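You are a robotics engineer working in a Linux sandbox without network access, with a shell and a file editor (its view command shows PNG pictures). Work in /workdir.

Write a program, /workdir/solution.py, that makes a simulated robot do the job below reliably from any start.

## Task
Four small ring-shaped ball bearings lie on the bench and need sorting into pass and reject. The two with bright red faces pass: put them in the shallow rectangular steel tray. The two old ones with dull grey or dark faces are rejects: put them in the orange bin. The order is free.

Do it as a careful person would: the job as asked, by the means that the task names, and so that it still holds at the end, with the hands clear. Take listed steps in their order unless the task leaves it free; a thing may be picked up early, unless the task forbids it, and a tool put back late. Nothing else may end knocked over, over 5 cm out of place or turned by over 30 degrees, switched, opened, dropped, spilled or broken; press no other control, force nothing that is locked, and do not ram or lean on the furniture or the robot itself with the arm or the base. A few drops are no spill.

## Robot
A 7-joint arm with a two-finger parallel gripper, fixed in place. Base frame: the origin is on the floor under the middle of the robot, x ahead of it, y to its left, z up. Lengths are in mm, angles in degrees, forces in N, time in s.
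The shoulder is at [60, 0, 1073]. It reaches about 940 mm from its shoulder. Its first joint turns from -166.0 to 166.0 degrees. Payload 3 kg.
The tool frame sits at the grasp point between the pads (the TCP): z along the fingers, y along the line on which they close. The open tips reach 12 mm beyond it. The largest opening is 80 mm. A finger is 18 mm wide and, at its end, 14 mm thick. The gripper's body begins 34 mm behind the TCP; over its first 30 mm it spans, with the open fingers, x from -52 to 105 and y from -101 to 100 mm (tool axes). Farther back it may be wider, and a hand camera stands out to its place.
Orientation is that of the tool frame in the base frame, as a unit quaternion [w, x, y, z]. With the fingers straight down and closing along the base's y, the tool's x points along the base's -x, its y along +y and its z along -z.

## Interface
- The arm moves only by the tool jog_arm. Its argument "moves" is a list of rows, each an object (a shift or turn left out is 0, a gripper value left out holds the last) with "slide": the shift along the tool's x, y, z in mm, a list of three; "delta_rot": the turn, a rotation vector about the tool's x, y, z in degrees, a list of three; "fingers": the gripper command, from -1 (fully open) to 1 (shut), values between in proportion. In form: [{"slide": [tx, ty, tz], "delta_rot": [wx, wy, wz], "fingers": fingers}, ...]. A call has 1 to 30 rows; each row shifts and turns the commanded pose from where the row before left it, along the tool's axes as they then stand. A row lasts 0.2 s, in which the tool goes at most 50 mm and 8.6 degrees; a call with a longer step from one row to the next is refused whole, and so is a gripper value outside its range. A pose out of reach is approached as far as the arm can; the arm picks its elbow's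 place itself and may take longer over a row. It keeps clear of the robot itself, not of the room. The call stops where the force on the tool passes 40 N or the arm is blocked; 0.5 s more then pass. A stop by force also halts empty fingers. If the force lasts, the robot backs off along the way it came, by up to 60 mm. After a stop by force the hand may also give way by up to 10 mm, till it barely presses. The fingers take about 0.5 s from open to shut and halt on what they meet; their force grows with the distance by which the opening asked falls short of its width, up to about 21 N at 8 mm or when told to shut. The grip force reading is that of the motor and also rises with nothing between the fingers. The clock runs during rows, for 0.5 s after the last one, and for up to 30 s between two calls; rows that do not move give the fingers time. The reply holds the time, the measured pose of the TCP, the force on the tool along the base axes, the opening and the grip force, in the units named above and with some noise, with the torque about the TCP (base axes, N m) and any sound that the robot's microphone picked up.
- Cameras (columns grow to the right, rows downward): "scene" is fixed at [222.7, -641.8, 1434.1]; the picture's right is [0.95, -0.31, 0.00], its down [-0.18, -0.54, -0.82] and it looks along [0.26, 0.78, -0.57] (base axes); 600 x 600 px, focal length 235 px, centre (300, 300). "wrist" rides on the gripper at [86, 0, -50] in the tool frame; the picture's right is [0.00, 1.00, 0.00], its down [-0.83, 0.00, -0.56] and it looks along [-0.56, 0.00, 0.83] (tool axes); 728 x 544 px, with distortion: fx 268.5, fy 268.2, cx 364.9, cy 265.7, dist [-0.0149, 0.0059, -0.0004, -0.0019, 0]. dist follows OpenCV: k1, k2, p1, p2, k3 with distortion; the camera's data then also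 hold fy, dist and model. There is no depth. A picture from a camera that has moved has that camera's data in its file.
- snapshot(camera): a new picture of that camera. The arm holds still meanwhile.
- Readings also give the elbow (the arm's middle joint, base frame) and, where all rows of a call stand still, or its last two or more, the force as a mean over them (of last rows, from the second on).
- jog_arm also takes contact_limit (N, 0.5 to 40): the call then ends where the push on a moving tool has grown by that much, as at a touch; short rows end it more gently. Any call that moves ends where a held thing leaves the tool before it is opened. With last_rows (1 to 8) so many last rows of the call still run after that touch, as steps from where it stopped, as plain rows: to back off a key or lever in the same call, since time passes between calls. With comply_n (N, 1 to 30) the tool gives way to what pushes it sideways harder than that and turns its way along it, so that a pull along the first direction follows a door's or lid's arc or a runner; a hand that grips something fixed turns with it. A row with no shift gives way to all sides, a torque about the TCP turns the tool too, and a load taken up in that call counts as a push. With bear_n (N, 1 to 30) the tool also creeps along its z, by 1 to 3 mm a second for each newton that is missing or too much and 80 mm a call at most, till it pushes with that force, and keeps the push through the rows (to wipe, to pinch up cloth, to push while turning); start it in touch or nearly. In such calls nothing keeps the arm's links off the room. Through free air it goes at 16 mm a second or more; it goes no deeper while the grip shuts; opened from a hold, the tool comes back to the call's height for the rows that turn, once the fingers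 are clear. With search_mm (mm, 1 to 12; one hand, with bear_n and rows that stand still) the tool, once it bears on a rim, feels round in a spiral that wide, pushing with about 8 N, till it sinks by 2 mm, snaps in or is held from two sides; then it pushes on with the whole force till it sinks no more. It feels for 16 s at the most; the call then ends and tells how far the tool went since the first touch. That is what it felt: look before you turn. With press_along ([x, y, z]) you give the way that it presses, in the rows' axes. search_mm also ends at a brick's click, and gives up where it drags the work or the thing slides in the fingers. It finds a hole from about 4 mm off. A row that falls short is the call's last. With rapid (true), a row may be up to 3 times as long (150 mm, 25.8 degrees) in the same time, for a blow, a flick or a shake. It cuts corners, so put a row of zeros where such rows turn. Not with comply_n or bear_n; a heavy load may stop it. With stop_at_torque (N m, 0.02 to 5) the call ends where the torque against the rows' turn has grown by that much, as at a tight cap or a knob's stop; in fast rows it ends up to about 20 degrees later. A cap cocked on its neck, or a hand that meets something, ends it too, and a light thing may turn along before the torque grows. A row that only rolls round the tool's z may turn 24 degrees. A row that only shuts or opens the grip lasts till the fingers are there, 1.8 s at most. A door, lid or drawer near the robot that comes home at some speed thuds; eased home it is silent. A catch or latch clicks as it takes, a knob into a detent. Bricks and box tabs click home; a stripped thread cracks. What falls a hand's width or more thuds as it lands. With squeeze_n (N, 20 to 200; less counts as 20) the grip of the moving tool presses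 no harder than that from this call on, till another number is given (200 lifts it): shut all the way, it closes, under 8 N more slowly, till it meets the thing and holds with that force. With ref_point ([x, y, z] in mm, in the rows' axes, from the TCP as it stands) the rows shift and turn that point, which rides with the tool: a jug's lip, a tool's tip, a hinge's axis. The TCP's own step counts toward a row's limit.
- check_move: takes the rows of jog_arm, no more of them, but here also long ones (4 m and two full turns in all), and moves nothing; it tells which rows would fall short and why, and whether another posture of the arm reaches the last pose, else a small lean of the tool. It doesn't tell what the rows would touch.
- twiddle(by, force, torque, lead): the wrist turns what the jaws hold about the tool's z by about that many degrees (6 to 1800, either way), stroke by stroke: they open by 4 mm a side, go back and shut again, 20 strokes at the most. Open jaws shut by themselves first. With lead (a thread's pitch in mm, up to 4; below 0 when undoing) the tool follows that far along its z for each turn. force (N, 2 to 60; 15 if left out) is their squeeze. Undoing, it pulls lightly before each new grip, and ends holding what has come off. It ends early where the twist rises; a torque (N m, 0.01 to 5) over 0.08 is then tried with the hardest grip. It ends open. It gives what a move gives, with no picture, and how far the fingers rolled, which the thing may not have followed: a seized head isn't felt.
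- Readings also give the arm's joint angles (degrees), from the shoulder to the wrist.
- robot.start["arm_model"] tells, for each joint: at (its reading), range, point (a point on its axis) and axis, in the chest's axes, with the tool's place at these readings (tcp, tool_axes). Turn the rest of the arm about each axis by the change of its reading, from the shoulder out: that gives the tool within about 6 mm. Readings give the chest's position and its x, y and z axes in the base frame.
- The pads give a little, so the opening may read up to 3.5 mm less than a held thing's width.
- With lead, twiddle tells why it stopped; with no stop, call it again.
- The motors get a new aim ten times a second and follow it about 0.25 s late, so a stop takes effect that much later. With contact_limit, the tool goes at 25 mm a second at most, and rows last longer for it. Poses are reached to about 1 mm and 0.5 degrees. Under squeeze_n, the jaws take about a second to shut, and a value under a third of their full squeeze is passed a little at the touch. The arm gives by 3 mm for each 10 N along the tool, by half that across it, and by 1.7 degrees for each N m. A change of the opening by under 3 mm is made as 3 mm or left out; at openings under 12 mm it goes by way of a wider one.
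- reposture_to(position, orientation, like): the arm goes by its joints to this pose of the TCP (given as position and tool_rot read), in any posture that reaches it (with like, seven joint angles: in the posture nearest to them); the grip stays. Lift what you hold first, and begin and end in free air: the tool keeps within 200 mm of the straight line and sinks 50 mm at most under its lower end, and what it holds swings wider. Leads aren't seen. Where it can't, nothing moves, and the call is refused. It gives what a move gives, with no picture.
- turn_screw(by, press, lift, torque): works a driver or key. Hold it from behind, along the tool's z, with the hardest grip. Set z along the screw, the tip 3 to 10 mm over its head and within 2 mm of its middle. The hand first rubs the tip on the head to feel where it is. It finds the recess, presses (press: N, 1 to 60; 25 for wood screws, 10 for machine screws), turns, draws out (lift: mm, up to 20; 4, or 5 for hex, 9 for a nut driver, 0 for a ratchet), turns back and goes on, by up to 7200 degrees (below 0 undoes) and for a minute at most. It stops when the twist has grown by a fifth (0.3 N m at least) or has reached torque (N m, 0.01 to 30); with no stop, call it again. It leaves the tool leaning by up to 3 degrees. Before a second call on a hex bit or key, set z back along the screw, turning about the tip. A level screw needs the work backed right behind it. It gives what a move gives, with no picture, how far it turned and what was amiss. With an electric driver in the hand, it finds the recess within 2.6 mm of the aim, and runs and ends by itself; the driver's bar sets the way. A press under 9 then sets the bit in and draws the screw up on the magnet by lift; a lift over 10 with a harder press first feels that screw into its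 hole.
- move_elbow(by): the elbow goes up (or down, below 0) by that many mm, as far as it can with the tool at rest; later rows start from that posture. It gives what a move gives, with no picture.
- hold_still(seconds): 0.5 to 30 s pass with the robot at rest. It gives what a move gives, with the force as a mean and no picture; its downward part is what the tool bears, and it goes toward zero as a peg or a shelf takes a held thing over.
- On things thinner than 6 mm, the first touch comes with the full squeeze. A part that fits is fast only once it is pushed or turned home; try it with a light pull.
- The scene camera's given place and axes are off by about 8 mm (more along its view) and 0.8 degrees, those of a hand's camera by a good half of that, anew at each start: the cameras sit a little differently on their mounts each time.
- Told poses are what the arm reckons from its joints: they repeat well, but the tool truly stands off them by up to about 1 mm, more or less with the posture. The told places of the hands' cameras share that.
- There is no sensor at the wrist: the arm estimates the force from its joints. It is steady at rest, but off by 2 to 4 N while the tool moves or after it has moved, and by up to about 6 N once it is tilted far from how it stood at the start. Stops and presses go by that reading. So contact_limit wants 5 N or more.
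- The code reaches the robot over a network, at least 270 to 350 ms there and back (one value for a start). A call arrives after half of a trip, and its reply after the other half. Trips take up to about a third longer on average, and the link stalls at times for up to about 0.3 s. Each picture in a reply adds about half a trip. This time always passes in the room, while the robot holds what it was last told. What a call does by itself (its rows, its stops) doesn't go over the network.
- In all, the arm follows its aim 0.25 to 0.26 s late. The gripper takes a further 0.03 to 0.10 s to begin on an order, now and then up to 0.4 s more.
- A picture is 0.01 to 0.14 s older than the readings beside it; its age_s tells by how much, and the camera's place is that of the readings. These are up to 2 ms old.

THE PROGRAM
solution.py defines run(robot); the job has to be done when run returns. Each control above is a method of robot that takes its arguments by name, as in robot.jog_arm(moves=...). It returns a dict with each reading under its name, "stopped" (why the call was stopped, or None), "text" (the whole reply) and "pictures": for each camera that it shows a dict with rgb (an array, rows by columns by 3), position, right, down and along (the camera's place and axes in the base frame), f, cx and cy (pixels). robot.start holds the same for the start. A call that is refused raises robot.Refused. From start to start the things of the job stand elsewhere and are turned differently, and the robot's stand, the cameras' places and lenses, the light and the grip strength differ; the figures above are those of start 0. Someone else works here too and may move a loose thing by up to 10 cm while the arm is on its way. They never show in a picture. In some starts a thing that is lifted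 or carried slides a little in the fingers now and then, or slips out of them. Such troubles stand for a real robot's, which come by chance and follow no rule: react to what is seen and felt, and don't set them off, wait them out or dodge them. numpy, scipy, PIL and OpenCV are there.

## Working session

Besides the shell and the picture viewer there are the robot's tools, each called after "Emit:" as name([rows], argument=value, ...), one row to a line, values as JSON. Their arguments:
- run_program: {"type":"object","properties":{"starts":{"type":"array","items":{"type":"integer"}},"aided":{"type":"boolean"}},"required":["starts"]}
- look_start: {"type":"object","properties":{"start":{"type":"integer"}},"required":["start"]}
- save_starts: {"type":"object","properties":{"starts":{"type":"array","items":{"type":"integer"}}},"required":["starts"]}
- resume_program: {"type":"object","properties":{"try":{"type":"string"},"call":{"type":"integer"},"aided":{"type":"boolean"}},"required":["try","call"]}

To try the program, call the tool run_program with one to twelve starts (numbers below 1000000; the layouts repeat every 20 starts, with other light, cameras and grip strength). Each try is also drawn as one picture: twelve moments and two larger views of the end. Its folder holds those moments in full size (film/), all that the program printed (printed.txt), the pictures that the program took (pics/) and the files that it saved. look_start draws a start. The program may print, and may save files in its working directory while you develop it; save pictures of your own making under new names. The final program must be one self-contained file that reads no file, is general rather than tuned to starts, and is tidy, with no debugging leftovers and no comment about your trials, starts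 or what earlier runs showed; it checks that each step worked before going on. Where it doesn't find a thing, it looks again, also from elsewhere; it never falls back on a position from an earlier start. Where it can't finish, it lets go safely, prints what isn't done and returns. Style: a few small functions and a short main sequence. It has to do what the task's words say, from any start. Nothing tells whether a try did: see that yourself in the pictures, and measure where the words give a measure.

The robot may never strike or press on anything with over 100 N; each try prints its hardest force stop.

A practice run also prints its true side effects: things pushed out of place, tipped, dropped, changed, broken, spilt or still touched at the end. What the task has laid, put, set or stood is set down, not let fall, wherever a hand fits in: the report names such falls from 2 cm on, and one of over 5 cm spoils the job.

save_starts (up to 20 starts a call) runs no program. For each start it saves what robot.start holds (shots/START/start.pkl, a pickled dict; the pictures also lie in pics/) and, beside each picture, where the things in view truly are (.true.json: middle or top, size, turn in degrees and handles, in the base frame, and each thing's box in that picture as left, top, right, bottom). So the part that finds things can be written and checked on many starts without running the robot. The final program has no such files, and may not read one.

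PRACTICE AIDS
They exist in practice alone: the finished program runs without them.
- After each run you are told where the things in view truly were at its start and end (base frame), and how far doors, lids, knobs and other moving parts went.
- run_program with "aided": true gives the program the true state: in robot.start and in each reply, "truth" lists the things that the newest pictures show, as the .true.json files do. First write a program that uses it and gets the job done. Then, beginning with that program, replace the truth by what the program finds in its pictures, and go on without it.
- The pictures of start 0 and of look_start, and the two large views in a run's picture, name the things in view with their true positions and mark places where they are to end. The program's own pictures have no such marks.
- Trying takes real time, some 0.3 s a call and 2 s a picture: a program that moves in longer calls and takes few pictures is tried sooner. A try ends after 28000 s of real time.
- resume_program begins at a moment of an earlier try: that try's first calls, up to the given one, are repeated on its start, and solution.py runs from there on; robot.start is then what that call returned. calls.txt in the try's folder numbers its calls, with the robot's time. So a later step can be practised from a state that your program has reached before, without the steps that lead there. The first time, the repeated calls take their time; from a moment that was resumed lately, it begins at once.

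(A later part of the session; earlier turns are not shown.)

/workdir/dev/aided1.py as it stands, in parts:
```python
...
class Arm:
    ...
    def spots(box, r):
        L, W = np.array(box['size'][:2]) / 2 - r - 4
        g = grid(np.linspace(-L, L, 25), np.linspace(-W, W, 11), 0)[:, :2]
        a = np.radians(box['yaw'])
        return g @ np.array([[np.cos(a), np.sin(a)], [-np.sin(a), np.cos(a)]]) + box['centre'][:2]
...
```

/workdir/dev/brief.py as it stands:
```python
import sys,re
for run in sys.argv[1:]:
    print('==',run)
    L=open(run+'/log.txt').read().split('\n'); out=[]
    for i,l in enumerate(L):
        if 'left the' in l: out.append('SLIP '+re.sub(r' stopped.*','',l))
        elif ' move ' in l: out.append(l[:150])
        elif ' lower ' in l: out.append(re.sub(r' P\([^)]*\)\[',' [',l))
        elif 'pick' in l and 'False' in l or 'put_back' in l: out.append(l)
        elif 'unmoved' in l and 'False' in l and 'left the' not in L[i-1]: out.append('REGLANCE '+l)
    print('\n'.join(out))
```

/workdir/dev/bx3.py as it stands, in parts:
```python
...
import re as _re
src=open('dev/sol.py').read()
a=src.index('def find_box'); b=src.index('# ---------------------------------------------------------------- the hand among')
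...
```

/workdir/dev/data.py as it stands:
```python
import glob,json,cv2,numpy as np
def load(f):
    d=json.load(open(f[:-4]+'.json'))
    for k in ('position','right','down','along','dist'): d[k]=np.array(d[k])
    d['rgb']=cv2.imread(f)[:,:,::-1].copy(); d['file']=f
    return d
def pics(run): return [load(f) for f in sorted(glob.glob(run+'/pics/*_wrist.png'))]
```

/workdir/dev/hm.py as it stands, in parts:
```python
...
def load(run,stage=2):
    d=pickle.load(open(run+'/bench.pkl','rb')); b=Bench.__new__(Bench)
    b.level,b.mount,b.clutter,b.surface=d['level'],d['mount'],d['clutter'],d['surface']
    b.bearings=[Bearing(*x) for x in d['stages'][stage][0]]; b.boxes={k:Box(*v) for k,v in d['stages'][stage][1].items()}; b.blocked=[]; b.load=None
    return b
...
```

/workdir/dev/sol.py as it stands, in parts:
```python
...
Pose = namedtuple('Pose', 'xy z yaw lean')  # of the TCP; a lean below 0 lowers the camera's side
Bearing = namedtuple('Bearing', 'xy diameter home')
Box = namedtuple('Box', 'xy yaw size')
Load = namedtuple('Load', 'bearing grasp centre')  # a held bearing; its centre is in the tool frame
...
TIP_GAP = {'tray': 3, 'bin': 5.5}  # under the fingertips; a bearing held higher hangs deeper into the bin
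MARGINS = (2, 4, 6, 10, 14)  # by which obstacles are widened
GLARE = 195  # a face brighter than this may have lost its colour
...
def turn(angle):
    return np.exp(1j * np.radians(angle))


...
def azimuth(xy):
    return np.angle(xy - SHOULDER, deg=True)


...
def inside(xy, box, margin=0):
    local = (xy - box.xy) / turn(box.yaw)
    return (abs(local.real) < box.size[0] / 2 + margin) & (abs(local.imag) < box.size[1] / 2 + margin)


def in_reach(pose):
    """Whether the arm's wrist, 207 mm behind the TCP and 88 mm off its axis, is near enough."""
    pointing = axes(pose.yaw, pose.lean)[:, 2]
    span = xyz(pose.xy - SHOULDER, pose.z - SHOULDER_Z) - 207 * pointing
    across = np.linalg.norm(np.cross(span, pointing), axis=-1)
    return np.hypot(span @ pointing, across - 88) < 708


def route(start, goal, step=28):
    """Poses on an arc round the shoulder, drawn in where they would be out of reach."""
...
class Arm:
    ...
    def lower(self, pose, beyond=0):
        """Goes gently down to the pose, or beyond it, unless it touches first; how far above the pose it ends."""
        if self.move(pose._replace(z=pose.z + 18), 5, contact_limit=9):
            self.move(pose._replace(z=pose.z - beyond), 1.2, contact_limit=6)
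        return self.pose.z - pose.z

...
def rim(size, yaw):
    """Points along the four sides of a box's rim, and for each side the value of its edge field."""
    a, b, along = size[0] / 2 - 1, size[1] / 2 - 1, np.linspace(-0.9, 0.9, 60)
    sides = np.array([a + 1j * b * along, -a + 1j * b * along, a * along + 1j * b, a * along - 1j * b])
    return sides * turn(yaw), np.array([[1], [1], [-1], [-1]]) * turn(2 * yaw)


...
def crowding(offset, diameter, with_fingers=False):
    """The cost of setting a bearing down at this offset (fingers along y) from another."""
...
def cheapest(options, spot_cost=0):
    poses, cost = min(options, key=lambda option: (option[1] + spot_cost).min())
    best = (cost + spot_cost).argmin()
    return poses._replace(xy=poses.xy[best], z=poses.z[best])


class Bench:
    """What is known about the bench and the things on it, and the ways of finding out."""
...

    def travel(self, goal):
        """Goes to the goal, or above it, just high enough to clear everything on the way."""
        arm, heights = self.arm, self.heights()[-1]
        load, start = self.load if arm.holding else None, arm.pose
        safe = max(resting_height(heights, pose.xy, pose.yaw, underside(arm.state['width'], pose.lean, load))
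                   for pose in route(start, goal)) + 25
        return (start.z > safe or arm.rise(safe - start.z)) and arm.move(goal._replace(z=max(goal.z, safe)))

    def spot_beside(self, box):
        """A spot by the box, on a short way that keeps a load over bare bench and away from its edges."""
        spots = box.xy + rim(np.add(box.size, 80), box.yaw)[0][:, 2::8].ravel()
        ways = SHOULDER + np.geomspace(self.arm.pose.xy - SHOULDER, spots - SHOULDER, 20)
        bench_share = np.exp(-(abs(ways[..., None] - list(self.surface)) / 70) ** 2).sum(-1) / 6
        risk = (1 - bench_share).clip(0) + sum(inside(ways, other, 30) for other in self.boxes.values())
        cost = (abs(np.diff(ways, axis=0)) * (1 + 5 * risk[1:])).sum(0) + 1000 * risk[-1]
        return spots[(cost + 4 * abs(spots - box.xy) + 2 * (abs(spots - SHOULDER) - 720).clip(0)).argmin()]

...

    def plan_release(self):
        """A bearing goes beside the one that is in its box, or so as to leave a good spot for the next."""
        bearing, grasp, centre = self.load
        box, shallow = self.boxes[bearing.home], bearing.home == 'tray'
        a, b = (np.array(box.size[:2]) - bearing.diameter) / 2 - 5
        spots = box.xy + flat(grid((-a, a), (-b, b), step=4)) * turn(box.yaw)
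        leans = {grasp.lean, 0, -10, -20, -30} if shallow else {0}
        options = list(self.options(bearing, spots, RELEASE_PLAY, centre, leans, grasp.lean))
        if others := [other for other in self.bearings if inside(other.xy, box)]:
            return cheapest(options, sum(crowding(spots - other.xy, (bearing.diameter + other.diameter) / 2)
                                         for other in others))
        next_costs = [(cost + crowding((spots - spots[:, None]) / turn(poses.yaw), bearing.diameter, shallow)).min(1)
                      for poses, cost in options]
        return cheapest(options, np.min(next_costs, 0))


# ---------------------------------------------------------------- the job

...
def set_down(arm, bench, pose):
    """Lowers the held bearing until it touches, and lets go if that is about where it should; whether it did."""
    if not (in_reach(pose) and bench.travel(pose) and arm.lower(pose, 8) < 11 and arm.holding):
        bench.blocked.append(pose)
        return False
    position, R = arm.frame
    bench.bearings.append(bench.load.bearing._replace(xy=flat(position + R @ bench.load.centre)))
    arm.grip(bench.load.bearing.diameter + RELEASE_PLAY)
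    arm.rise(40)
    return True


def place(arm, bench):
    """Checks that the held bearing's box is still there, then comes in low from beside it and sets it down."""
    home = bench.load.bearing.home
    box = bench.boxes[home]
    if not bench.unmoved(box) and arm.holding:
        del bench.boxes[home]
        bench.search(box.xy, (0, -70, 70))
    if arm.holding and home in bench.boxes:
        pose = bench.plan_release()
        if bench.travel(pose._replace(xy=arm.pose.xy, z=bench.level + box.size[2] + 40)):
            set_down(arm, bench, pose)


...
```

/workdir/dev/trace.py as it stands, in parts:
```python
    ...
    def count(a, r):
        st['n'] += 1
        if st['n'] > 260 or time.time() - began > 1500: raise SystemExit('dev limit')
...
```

```bash
cd /workdir; cp dev/sol.py dev/sol_v3.py; python - <<'EOF'
s = open('dev/sol.py').read()
def rep(a, b):
    global s
    assert s.count(a) == 1, (s.count(a), a)
    s = s.replace(a, b)
def between(a, b, new):
    global s
    i, j = s.index(a), s.index(b)
    s = s[:i] + new + s[j:]
rep("    def travel(self, goal):\n", "    def travel(self, goal, clearance=25):\n")
rep("                   for pose in route(start, goal)) + 25\n", "                   for pose in route(start, goal)) + clearance\n")
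rep("cost + 4 * abs(spots - box.xy)", "cost + 8 * abs(spots - box.xy)")
rep('''        """A bearing goes beside the one that is in its box, or so as to leave a good spot for the next."""
''', '''        """A bearing goes no further in than it must, beside the one that is there or leaving room for the next."""
''')
between("        if others := [other for other in self.bearings if inside", "# ---------------------------------------------------------------- the job", '''        if others := [other for other in self.bearings if inside(other.xy, box)]:
            room = sum(crowding(spots - other.xy, (bearing.diameter + other.diameter) / 2) for other in others)
        else:
            room = np.min([(cost + crowding((spots - spots[:, None]) / turn(poses.yaw), bearing.diameter, shallow))
                           .min(1) for poses, cost in options], 0)
        return cheapest(options, room + (0 if shallow else 0.2) * abs(spots - self.arm.pose.xy))


''')
rep("    if not (in_reach(pose) and bench.travel(pose) and arm.lower(pose, 8) < 11 and arm.holding):",
    "    if not (in_reach(pose) and bench.travel(pose, OVER_RIM) and arm.lower(pose, 8) < 11 and arm.holding):")
rep("        if bench.travel(pose._replace(xy=arm.pose.xy, z=bench.level + box.size[2] + 40)):",
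    "        if bench.travel(pose._replace(xy=arm.pose.xy, z=bench.level + box.size[2] + 2 * OVER_RIM), OVER_RIM):")
rep("MARGINS = (2, 4", "OVER_RIM = 15  # how high a bearing passes over the rim of its box\nMARGINS = (2, 4")
open('dev/sol.py', 'w').write(s)
EOF
cat > dev/rel.py <<'EOF'
"""offline: lookouts and release spots for the bin, on saved ways"""
import sys, glob, pickle, time; sys.path.insert(0,'dev')
import sol, numpy as np, cv2
from types import SimpleNamespace as NS
ims=[]
for f in sys.argv[1:]:
    surface, boxes, bearings, xy, box = pickle.load(open(f,'rb'))
    B={('bin' if b[2][2]>50 else 'tray'):sol.Box(*b) for b in boxes}; c=B['bin'].xy
    im=np.zeros((300,300,3),np.uint8); P=lambda p:(int((p-c).real/1.8+150),int(150-(p-c).imag/1.8))
    for q in surface: cv2.rectangle(im,P(q-24-24j),P(q+24+24j),(70,70,70),-1)
    for p in (c+sol.rim(B['bin'].size,B['bin'].yaw)[0]).ravel(): cv2.circle(im,P(p),1,(0,140,255),-1)
    arm=NS(holding=True); bench=sol.Bench(arm); bench.surface=surface; bench.boxes=B; bench.level=880.; over=[]
    for start,d in [(xy,51)]+[(b[0],47) for b in bearings if b[2]=='bin']:
        arm.pose=NS(xy=start); spot=bench.spot_beside(B['bin']); arm.pose=NS(xy=spot)
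        b=sol.Bearing(start,d,'bin'); bench.load=sol.Load(b,sol.Pose(start,897,0,0),np.array([0,0,10.7]))
        pose=bench.plan_release(); bench.bearings.append(b._replace(xy=pose.xy))
        for p in sol.route(sol.Pose(start,950,sol.azimuth(start),-30),sol.Pose(spot,950,sol.azimuth(spot),-30),8): cv2.circle(im,P(p.xy),1,(255,200,0),-1)
        cv2.line(im,P(spot),P(pose.xy),(0,255,0),1); cv2.circle(im,P(pose.xy),int(d/3.6),(255,200,0),1)
        y=1j*sol.turn(pose.yaw); cv2.line(im,P(pose.xy-y*45),P(pose.xy+y*45),(255,255,255),1)
        over.append(sol.inside(np.linspace(spot,pose.xy,100),B['bin']).mean()*abs(spot-pose.xy))
    cv2.putText(im,f.split('/')[1][4:]+' '+str(np.int32(over)),(3,15),0,.5,(255,255,0),1); ims.append(im)
ims+=[ims[0]*0]*(-len(ims)%4)
cv2.imwrite('dev/v.png',np.vstack([np.hstack(ims[i:i+4]) for i in range(0,len(ims),4)]))
EOF
python dev/rel.py runs/03[01]_*/way1.pkl; awk 'length>120' dev/sol.py
```

```text
(no output)
```

View /workdir/dev/v.png

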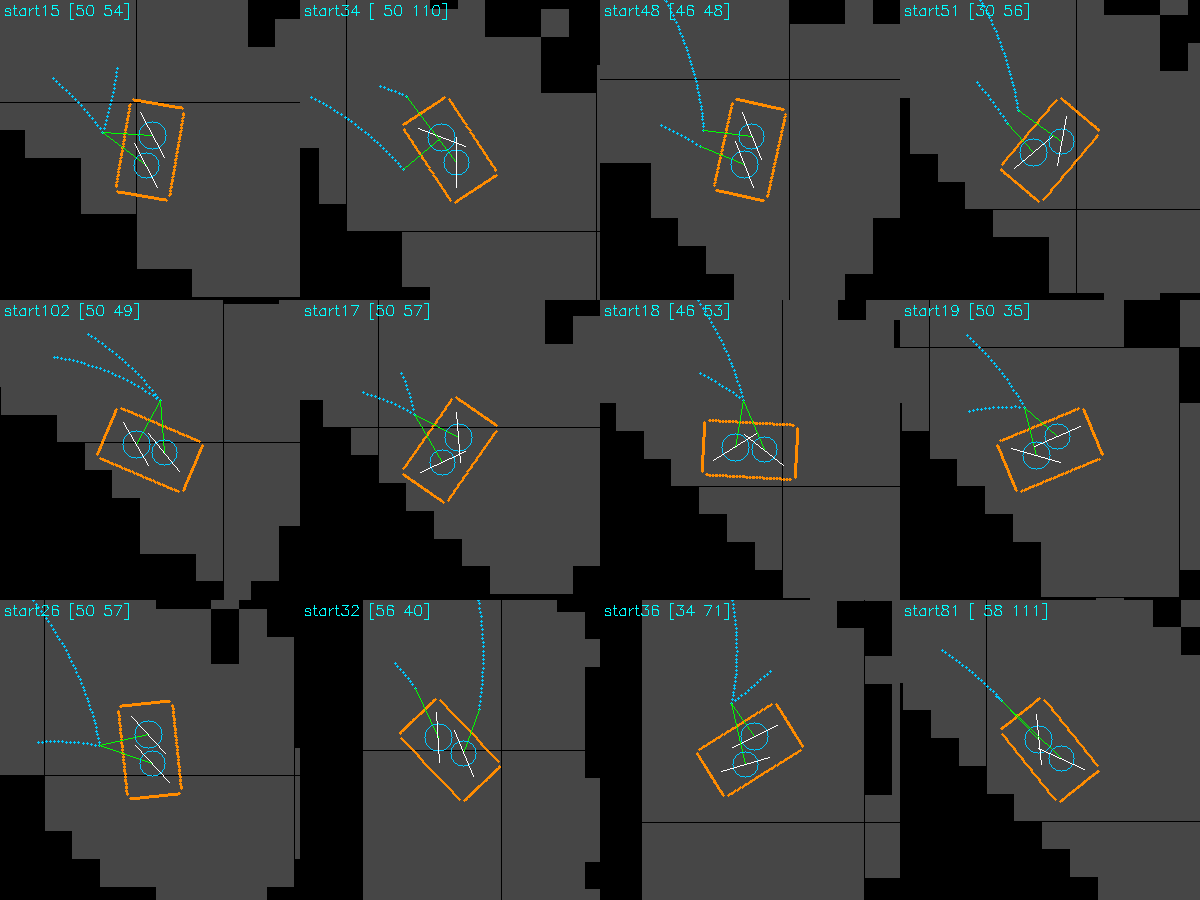

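```bash
cd /workdir; python - <<'EOF'
s = open('dev/sol.py').read(); v3 = open('dev/sol_v3.py').read()
a, b = "    def plan_release(self):", "# ---------------------------------------------------------------- the job"
s = s[:s.index(a)] + v3[v3.index(a):v3.index(b)] + s[s.index(b):]
open('dev/sol.py', 'w').write(s)
EOF
cat dev/sol.py dev/trace.py > solution.py; python -c "import ast;ast.parse(open('/workdir/solution.py').read())"
```

```text
(no output)
```

Emit:
run_program(starts=[91,92,112,40,116,35,37,38])

```text
start 91: the program ran to its end; ended at 406 s after 201 calls; force stops 0; side effects: none; picture: runs/032_start91/film.png
truly, at the start (base frame, mm): red-sealed bearing middle [290.0, 435.0, 886.0], turned 51.0 degrees; steel parts tray middle [-24.0, 880.0, 891.0], turned 160.0 degrees; red-sealed bearing middle [210.0, 721.0, 886.0], turned 174.0 degrees; old bearing middle [184.0, 871.0, 887.0], turned -146.0 degrees; orange parts bin middle [427.0, 432.0, 915.0], turned 50.0 degrees; old bearing middle [292.0, 559.0, 887.0], turned 177.0 degrees
truly, at the end (base frame, mm): red-sealed bearing middle [6.0, 872.0, 890.0], turned 154.0 degrees; steel parts tray middle [-24.0, 880.0, 891.0], turned 160.0 degrees; red-sealed bearing middle [-47.0, 884.0, 890.0], turned -169.0 degrees; old bearing middle [428.0, 404.0, 890.0], turned 104.0 degrees; orange parts bin middle [427.0, 432.0, 915.0], turned 50.0 degrees; old bearing middle [430.0, 457.0, 890.0], turned 65.0 degrees; fitted regulator middle [276.0, 913.0, 1022.0], turned -45.0 degrees; regulator screw middle [267.0, 937.0, 1009.0], turned -45.0 degrees; clean alternator middle [297.0, 933.0, 956.0], turned -45.0 degrees; sealed white parts bag middle [-75.0, 1146.0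, 904.0]; upper middle drawer middle [80.0, 826.0, 736.0], slid to 0.0 (shut 0.0, open 320.0); black screwdriver middle [-164.0, 1102.0, 892.0], turned 10.0 degrees
truly, parts that move: upper right drawer slides from 0 (shut) to 320 (open) mm: 0 at the start, 0 to 0 on the way, 0 at the end; vice jaw slides from 0 (shut) to 90 (open) mm: 30 at the start, 30 to 30 on the way, 30 at the end; upper middle drawer slides from 0 (shut) to 320 (open) mm: 0 at the start, 0 to 0 on the way, 0 at the end; vice handle turns from 0 (shut) to 6480 (open) degrees: 2160 at the start, 2160 to 2160 on the way, 2160 at the end; charger switch turns from -12 (shut) to 12 (open) degrees: -12 at the start, -12 to -12 on the way, -12 at the end; lamp switch turns from -12 (shut) to 12 (open) degrees: 12 at the start, 12 to 12 on the way, 12 at the end; lower middle drawer slides from 0 (shut) to 320 (open) mm: 0 at the start, 0 to 0 on the way, 0 at the end; lower right drawer slides from 0 (shut) to 320 (open) mm: 0 at the start, 0 to 0 on the way, 0 at the end
tray: both bearings are in it
bin: both bearings are in it

start 92: the program ran to its end; ended at 292 s after 157 calls; force stops 0; side effects: none; picture: runs/032_start92/film.png
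truly, at the start (base frame, mm): red-sealed bearing middle [720.0, 158.0, 886.0], turned -83.0 degrees; steel parts tray middle [699.0, 556.0, 891.0], turned -8.0 degrees; red-sealed bearing middle [647.0, 402.0, 886.0], turned -140.0 degrees; old bearing middle [680.0, 320.0, 887.0], turned -90.0 degrees; orange parts bin middle [632.0, 26.0, 915.0], turned -46.0 degrees; old bearing middle [530.0, 186.0, 887.0], turned 94.0 degrees
truly, at the end (base frame, mm): red-sealed bearing middle [665.0, 562.0, 890.0], turned -64.0 degrees; steel parts tray middle [699.0, 556.0, 891.0], turned -8.0 degrees; red-sealed bearing middle [725.0, 552.0, 890.0], turned -133.0 degrees; orange parts bin middle [632.0, 26.0, 915.0], turned -46.0 degrees; old bearing middle [650.0, 3.0, 890.0], turned -65.0 degrees; fitted regulator middle [841.0, 500.0, 1022.0], turned -90.0 degrees; regulator screw middle [851.0, 523.0, 1009.0], turned -90.0 degrees; regulator screw middle [851.0, 476.0, 1009.0], turned -90.0 degrees; clean alternator middle [870.0, 500.0, 956.0], turned -90.0 degrees; pulley-up alternator middle [865.0, 280.0, 956.0], turned -70.0 degrees; upper middle drawer middle [641.0, 577.0, 736.0], slid to 0.0 (shut 0.0, open 320.0); wire brush middle [1002.0, 441.0, 903.0], turned -88.0 degrees
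truly, parts that move: upper right drawer slides from 0 (shut) to 320 (open) mm: 0 at the start, 0 to 0 on the way, 0 at the end; vice jaw slides from 0 (shut) to 90 (open) mm: 30 at the start, 30 to 30 on the way, 30 at the end; lamp switch turns from -12 (shut) to 12 (open) degrees: 12 at the start, 12 to 12 on the way, 12 at the end; charger switch turns from -12 (shut) to 12 (open) degrees: -12 at the start, -12 to -12 on the way, -12 at the end; upper middle drawer slides from 0 (shut) to 320 (open) mm: 0 at the start, 0 to 0 on the way, 0 at the end; lower right drawer slides from 0 (shut) to 320 (open) mm: 0 at the start, 0 to 0 on the way, 0 at the end; lower middle drawer slides from 0 (shut) to 320 (open) mm: 0 at the start, 0 to 0 on the way, 0 at the end
tray: both bearings are in it
bin: both bearings are in it

start 112: the program ran to its end; ended at 331 s after 172 calls; force stops 0; side effects: none; picture: runs/032_start112/film.png
truly, at the start (base frame, mm): red-sealed bearing middle [720.0, 158.0, 886.0], turned -83.0 degrees; steel parts tray middle [699.0, 556.0, 891.0], turned -8.0 degrees; red-sealed bearing middle [647.0, 402.0, 886.0], turned -140.0 degrees; old bearing middle [680.0, 320.0, 887.0], turned -90.0 degrees; orange parts bin middle [632.0, 26.0, 915.0], turned -46.0 degrees; old bearing middle [530.0, 186.0, 887.0], turned 94.0 degrees
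truly, at the end (base frame, mm): red-sealed bearing middle [668.0, 560.0, 890.0], turned -57.0 degrees; steel parts tray middle [699.0, 556.0, 891.0], turned -8.0 degrees; red-sealed bearing middle [722.0, 552.0, 890.0], turned -133.0 degrees; old bearing middle [608.0, 47.0, 890.0], turned -115.0 degrees; orange parts bin middle [632.0, 26.0, 915.0], turned -46.0 degrees; old bearing middle [649.0, 12.0, 890.0], turned 166.0 degrees; fitted regulator middle [841.0, 500.0, 1022.0], turned -90.0 degrees; regulator screw middle [851.0, 523.0, 1009.0], turned -90.0 degrees; regulator screw middle [851.0, 476.0, 1009.0], turned -90.0 degrees; clean alternator middle [870.0, 500.0, 956.0], turned -90.0 degrees; pulley-up alternator middle [865.0, 280.0, 956.0], turned -70.0 degrees; upper middle drawer middle [641.0, 577.0, 736.0], slid to 0.0 (shut 0.0, open 320.0); wire brush middle [1002.0, 441.0, 903.0], turned -88.0 degrees
truly, parts that move: upper right drawer slides from 0 (shut) to 320 (open) mm: 0 at the start, 0 to 0 on the way, 0 at the end; vice jaw slides from 0 (shut) to 90 (open) mm: 30 at the start, 30 to 30 on the way, 30 at the end; lamp switch turns from -12 (shut) to 12 (open) degrees: 12 at the start, 12 to 12 on the way, 12 at the end; charger switch turns from -12 (shut) to 12 (open) degrees: -12 at the start, -12 to -12 on the way, -12 at the end; upper middle drawer slides from 0 (shut) to 320 (open) mm: 0 at the start, 0 to 0 on the way, 0 at the end; lower right drawer slides from 0 (shut) to 320 (open) mm: 0 at the start, 0 to 0 on the way, 0 at the end; lower middle drawer slides from 0 (shut) to 320 (open) mm: 0 at the start, 0 to 0 on the way, 0 at the end
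tray: both bearings are in it
bin: both bearings are in it

start 40: the program ran to its end; ended at 304 s after 156 calls; force stops 0; side effects: none; picture: runs/032_start40/film.png
truly, at the start (base frame, mm): red-sealed bearing middle [503.0, 340.0, 886.0], turned 45.0 degrees; steel parts tray middle [528.0, 643.0, 891.0], turned 93.0 degrees; red-sealed bearing middle [523.0, 259.0, 886.0], turned 88.0 degrees; old bearing middle [630.0, 320.0, 887.0], turned -90.0 degrees; orange parts bin middle [577.0, 26.0, 915.0], turned -99.0 degrees; old bearing middle [532.0, 422.0, 887.0], turned -51.0 degrees
truly, at the end (base frame, mm): red-sealed bearing middle [528.0, 674.0, 890.0], turned 62.0 degrees; steel parts tray middle [528.0, 643.0, 891.0], turned 93.0 degrees; red-sealed bearing middle [529.0, 619.0, 890.0], turned 103.0 degrees; orange parts bin middle [577.0, 26.0, 915.0], turned -99.0 degrees; fitted regulator middle [791.0, 500.0, 1022.0], turned -90.0 degrees; regulator screw middle [801.0, 523.0, 1009.0], turned -90.0 degrees; clean alternator middle [820.0, 500.0, 956.0], turned -90.0 degrees; upper middle drawer middle [591.0, 577.0, 736.0], slid to 0.0 (shut 0.0, open 320.0); sealed white parts bag middle [708.0, 913.0, 904.0]; black screwdriver middle [613.0, 944.0, 892.0], turned -35.0 degrees
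truly, parts that move: upper right drawer slides from 0 (shut) to 320 (open) mm: 0 at the start, 0 to 0 on the way, 0 at the end; vice jaw slides from 0 (shut) to 90 (open) mm: 30 at the start, 30 to 30 on the way, 30 at the end; vice handle turns from 0 (shut) to 6480 (open) degrees: 2160 at the start, 2160 to 2160 on the way, 2160 at the end; lamp switch turns from -12 (shut) to 12 (open) degrees: 12 at the start, 12 to 12 on the way, 12 at the end; charger switch turns from -12 (shut) to 12 (open) degrees: -12 at the start, -12 to -12 on the way, -12 at the end; upper middle drawer slides from 0 (shut) to 320 (open) mm: 0 at the start, 0 to 0 on the way, 0 at the end; lower middle drawer slides from 0 (shut) to 320 (open) mm: 0 at the start, 0 to 0 on the way, 0 at the end; lower right drawer slides from 0 (shut) to 320 (open) mm: 0 at the start, 0 to 0 on the way, 0 at the end
tray: both bearings are in it
bin: both bearings are in it

start 116: the program ran to its end; ended at 311 s after 171 calls; force stops 0; side effects: none; picture: runs/032_start116/film.png
truly, at the start (base frame, mm): red-sealed bearing middle [530.0, 375.0, 886.0], turned -22.0 degrees; steel parts tray middle [468.0, 592.0, 891.0], turned -2.0 degrees; red-sealed bearing middle [502.0, 248.0, 886.0], turned 68.0 degrees; old bearing middle [613.0, 199.0, 887.0], turned 165.0 degrees; orange parts bin middle [569.0, 55.0, 915.0], turned -148.0 degrees; old bearing middle [459.0, 384.0, 887.0], turned 178.0 degrees; rusty rotor middle [763.0, 20.0, 929.0], turned -90.0 degrees; bright rotor middle [763.0, 140.0, 929.0], turned -90.0 degrees; vice jaw middle [810.0, -278.0, 958.0], slid to 30.0 (shut 0.0, open 90.0)
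truly, at the end (base frame, mm): red-sealed bearing middle [442.0, 590.0, 890.0], turned -16.0 degrees; steel parts tray middle [468.0, 592.0, 891.0], turned -2.0 degrees; red-sealed bearing middle [493.0, 591.0, 890.0], turned 84.0 degrees; orange parts bin middle [569.0, 55.0, 915.0], turned -148.0 degrees; fitted regulator middle [741.0, 500.0, 1022.0], turned -90.0 degrees; regulator screw middle [751.0, 523.0, 1009.0], turned -90.0 degrees; clean alternator middle [770.0, 500.0, 956.0], turned -90.0 degrees; upper middle drawer middle [541.0, 577.0, 736.0], slid to 0.0 (shut 0.0, open 320.0); sealed white parts bag middle [658.0, 913.0, 904.0]
truly, parts that move: vice jaw slides from 0 (shut) to 90 (open) mm: 30 at the start, 30 to 30 on the way, 30 at the end; upper right drawer slides from 0 (shut) to 320 (open) mm: 0 at the start, 0 to 0 on the way, 0 at the end; vice handle turns from 0 (shut) to 6480 (open) degrees: 2160 at the start, 2160 to 2160 on the way, 2160 at the end; lamp switch turns from -12 (shut) to 12 (open) degrees: 12 at the start, 12 to 12 on the way, 12 at the end; charger switch turns from -12 (shut) to 12 (open) degrees: -12 at the start, -12 to -12 on the way, -12 at the end; upper middle drawer slides from 0 (shut) to 320 (open) mm: 0 at the start, 0 to 0 on the way, 0 at the end; lower middle drawer slides from 0 (shut) to 320 (open) mm: 0 at the start, 0 to 0 on the way, 0 at the end; lower right drawer slides from 0 (shut) to 320 (open) mm: 0 at the start, 0 to 0 on the way, 0 at the end
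tray: both bearings are in it
bin: both bearings are in it

start 35: the program ran to its end; ended at 288 s after 147 calls; force stops 0; side effects: none; picture: runs/032_start35/film.png
truly, at the start (base frame, mm): red-sealed bearing middle [114.0, 656.0, 886.0], turned -63.0 degrees; steel parts tray middle [164.0, 784.0, 891.0], turned 91.0 degrees; red-sealed bearing middle [384.0, 593.0, 886.0], turned 144.0 degrees; old bearing middle [442.0, 494.0, 887.0], turned -113.0 degrees; orange parts bin middle [499.0, 338.0, 915.0], turned 81.0 degrees; old bearing middle [319.0, 472.0, 887.0], turned 4.0 degrees; ribbed pulley middle [484.0, 739.0, 1017.0], turned -25.0 degrees; fitted regulator middle [312.0, 878.0, 1022.0], turned -45.0 degrees; regulator screw middle [335.0, 868.0, 1009.0], turned -45.0 degrees; regulator screw middle [302.0, 901.0, 1009.0], turned -45.0 degrees; pulley-up alternator middle [484.0, 739.0, 956.0], turned -25.0 degrees
truly, at the end (base frame, mm): red-sealed bearing middle [166.0, 816.0, 890.0], turned -96.0 degrees; steel parts tray middle [164.0, 784.0, 891.0], turned 91.0 degrees; red-sealed bearing middle [163.0, 760.0, 890.0], turned 124.0 degrees; old bearing middle [489.0, 362.0, 890.0], turned -178.0 degrees; orange parts bin middle [499.0, 339.0, 915.0], turned 80.0 degrees; fitted regulator middle [312.0, 878.0, 1022.0], turned -45.0 degrees; regulator screw middle [302.0, 901.0, 1009.0], turned -45.0 degrees; regulator screw middle [335.0, 868.0, 1009.0], turned -45.0 degrees; clean alternator middle [332.0, 898.0, 956.0], turned -45.0 degrees; ribbed pulley middle [484.0, 739.0, 1017.0], turned -25.0 degrees; upper middle drawer middle [115.0, 791.0, 736.0], slid to 0.0 (shut 0.0, open 320.0); pulley-up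 alternator middle [484.0, 739.0, 956.0], turned -25.0 degrees
truly, parts that move: upper right drawer slides from 0 (shut) to 320 (open) mm: 0 at the start, 0 to 0 on the way, 0 at the end; vice jaw slides from 0 (shut) to 90 (open) mm: 30 at the start, 30 to 30 on the way, 30 at the end; upper middle drawer slides from 0 (shut) to 320 (open) mm: 0 at the start, 0 to 0 on the way, 0 at the end; lower right drawer slides from 0 (shut) to 320 (open) mm: 0 at the start, 0 to 0 on the way, 0 at the end; lower middle drawer slides from 0 (shut) to 320 (open) mm: 0 at the start, 0 to 0 on the way, 0 at the end
tray: both bearings are in it
bin: both bearings are in it

start 37: the program ran to its end; ended at 350 s after 192 calls; force stops 0; side effects: none; picture: runs/032_start37/film.png
truly, at the start (base frame, mm): red-sealed bearing middle [158.0, 547.0, 886.0], turned 167.0 degrees; steel parts tray middle [117.0, 682.0, 891.0], turned -158.0 degrees; red-sealed bearing middle [311.0, 580.0, 886.0], turned -45.0 degrees; old bearing middle [317.0, 479.0, 887.0], turned -86.0 degrees; orange parts bin middle [404.0, 334.0, 915.0], turned 55.0 degrees; old bearing middle [243.0, 438.0, 887.0], turned -138.0 degrees; ribbed pulley middle [414.0, 739.0, 1017.0], turned -25.0 degrees; fitted regulator middle [241.0, 878.0, 1022.0], turned -45.0 degrees; regulator screw middle [265.0, 868.0, 1009.0], turned -45.0 degrees; pulley-up alternator middle [414.0, 739.0, 956.0], turned -25.0 degrees
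truly, at the end (base frame, mm): red-sealed bearing middle [92.0, 669.0, 890.0], turned 152.0 degrees; steel parts tray middle [117.0, 682.0, 891.0], turned -158.0 degrees; red-sealed bearing middle [141.0, 691.0, 890.0], turned -39.0 degrees; old bearing middle [421.0, 354.0, 890.0], turned -30.0 degrees; orange parts bin middle [404.0, 334.0, 915.0], turned 55.0 degrees; fitted regulator middle [241.0, 878.0, 1022.0], turned -45.0 degrees; regulator screw middle [265.0, 868.0, 1009.0], turned -45.0 degrees; clean alternator middle [262.0, 898.0, 956.0], turned -45.0 degrees; ribbed pulley middle [414.0, 739.0, 1017.0], turned -25.0 degrees; pulley-up alternator middle [414.0, 739.0, 956.0], turned -25.0 degrees; upper middle drawer middle [45.0, 791.0, 736.0], slid to 0.0 (shut 0.0, open 320.0)
truly, parts that move: upper right drawer slides from 0 (shut) to 320 (open) mm: 0 at the start, 0 to 0 on the way, 0 at the end; vice jaw slides from 0 (shut) to 90 (open) mm: 30 at the start, 30 to 30 on the way, 30 at the end; upper middle drawer slides from 0 (shut) to 320 (open) mm: 0 at the start, 0 to 0 on the way, 0 at the end; lower right drawer slides from 0 (shut) to 320 (open) mm: 0 at the start, 0 to 0 on the way, 0 at the end; lower middle drawer slides from 0 (shut) to 320 (open) mm: 0 at the start, 0 to 0 on the way, 0 at the end
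tray: both bearings are in it
bin: both bearings are in it

start 38: the program ran to its end; ended at 313 s after 171 calls; force stops 0; side effects: none; picture: runs/032_start38/film.png
truly, at the start (base frame, mm): red-sealed bearing middle [182.0, 492.0, 886.0], turned 23.0 degrees; steel parts tray middle [37.0, 706.0, 891.0], turned -4.0 degrees; red-sealed bearing middle [346.0, 601.0, 886.0], turned -154.0 degrees; old bearing middle [260.0, 679.0, 887.0], turned -150.0 degrees; orange parts bin middle [366.0, 391.0, 915.0], turned 177.0 degrees; old bearing middle [271.0, 531.0, 887.0], turned -110.0 degrees
truly, at the end (base frame, mm): red-sealed bearing middle [68.0, 701.0, 890.0], turned 58.0 degrees; steel parts tray middle [37.0, 706.0, 891.0], turned -4.0 degrees; red-sealed bearing middle [19.0, 708.0, 890.0], turned -174.0 degrees; old bearing middle [392.0, 388.0, 890.0], turned -162.0 degrees; orange parts bin middle [366.0, 391.0, 915.0], turned 177.0 degrees; old bearing middle [340.0, 391.0, 890.0], turned -113.0 degrees; fitted regulator middle [241.0, 878.0, 1022.0], turned -45.0 degrees; regulator screw middle [232.0, 901.0, 1009.0], turned -45.0 degrees; regulator screw middle [265.0, 868.0, 1009.0], turned -45.0 degrees; clean alternator middle [262.0, 898.0, 956.0], turned -45.0 degrees; upper middle drawer middle [45.0, 791.0, 736.0], slid to 0.0 (shut 0.0, open 320.0); ribbed pulley middle [414.0, 739.0, 1017.0], turned -25.0 degrees; pulley-up alternator middle [414.0, 739.0, 956.0], turned -25.0 degrees
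truly, parts that move: upper right drawer slides from 0 (shut) to 320 (open) mm: 0 at the start, 0 to 0 on the way, 0 at the end; vice jaw slides from 0 (shut) to 90 (open) mm: 30 at the start, 30 to 30 on the way, 30 at the end; vice handle turns from 0 (shut) to 6480 (open) degrees: 2160 at the start, 2160 to 2160 on the way, 2160 at the end; charger switch turns from -12 (shut) to 12 (open) degrees: -12 at the start, -12 to -12 on the way, -12 at the end; lamp switch turns from -12 (shut) to 12 (open) degrees: 12 at the start, 12 to 12 on the way, 12 at the end; upper middle drawer slides from 0 (shut) to 320 (open) mm: 0 at the start, 0 to 0 on the way, 0 at the end; lower right drawer slides from 0 (shut) to 320 (open) mm: 0 at the start, 0 to 0 on the way, 0 at the end; lower middle drawer slides from 0 (shut) to 320 (open) mm: 0 at the start, 0 to 0 on the way, 0 at the end
tray: both bearings are in it
bin: both bearings are in it
```

```bash
cd /workdir; python dev/brief.py runs/032_* | grep -v " lower "; python dev/brief.py runs/032_* | grep ") 8 ->" | sed -E 's/.*,([0-9.]+) tw.* 8 -> ([-0-9.]+).*/\1:\2/' | tr '\n' ' '
cat > dev/ends.py <<'EOF'
"""ends.py RUN... : the last two inspect pictures (both boxes) of each run"""
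import sys; sys.path.insert(0,'dev')
from data import *
ims=[]
for run in sys.argv[1:]:
    fs = sorted(glob.glob(run+'/pics/*_wrist.png'), key=lambda f:int(f.split('/')[-1].split('_')[0]))
    for f in (fs[-4],fs[-2]):
        im=cv2.imread(f)[65:295,250:480].copy(); cv2.putText(im,run.split('start')[1],(3,18),0,.6,(0,255,255),2); ims.append(im)
ims+=[ims[0]*0]*(-len(ims)%6)
cv2.imwrite('dev/v.png',np.vstack([np.hstack(ims[i:i+6]) for i in range(0,len(ims),6)]))
EOF
python dev/ends.py runs/032_*
```

```text
== runs/032_start112
256 p41 pick  t40(720,161) -> False 
== runs/032_start116
146 p31 pick  b46(613,199) -> False 
== runs/032_start35
== runs/032_start37
76 p17 pick  b50(244,437) -> False 
SLIP 153 p28 move P(317,478,991.8 tw30 l-0 r543) -> False P(316,479,991.6 tw30 l0 r543)
SLIP 228 p40 move P(311,579,941.4 tw-0 l0 r631) -> False P(311,578,941.8 tw-0 l-0 r630)
== runs/032_start38
147 p31 pick  t46(347,598) -> False 
== runs/032_start40
== runs/032_start91
SLIP 275 p51 move P(379,509,1070.8 tw-19 l-10 r601) -> False P(250,791,1014.0 tw-12 l-25 r814)
== runs/032_start92
916.1:0.0 916.1:-0.2 900.1:0.9 901.2:-2.5 916.1:-0.7 916.1:-0.6 899.2:1.3 897.8:1.1 916.6:-0.9 916.6:-1.1 900.4:0.7 900.7:-0.6 915.8:-0.2 915.8:-0.1 897.8:1.1 897.3:0.8 916.5:-0.8 916.5:-0.9 899.4:7.4 899.1:0.8 916.8:-0.4 900.2:1.2 916.8:-0.5 900.4:1.3 916.6:-1.4 902.0:1.0 916.6:-1.5 901.3:1.3 916.5:-0.4 916.5:-0.7 899.9:1.1 901.8:-2.3 
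```

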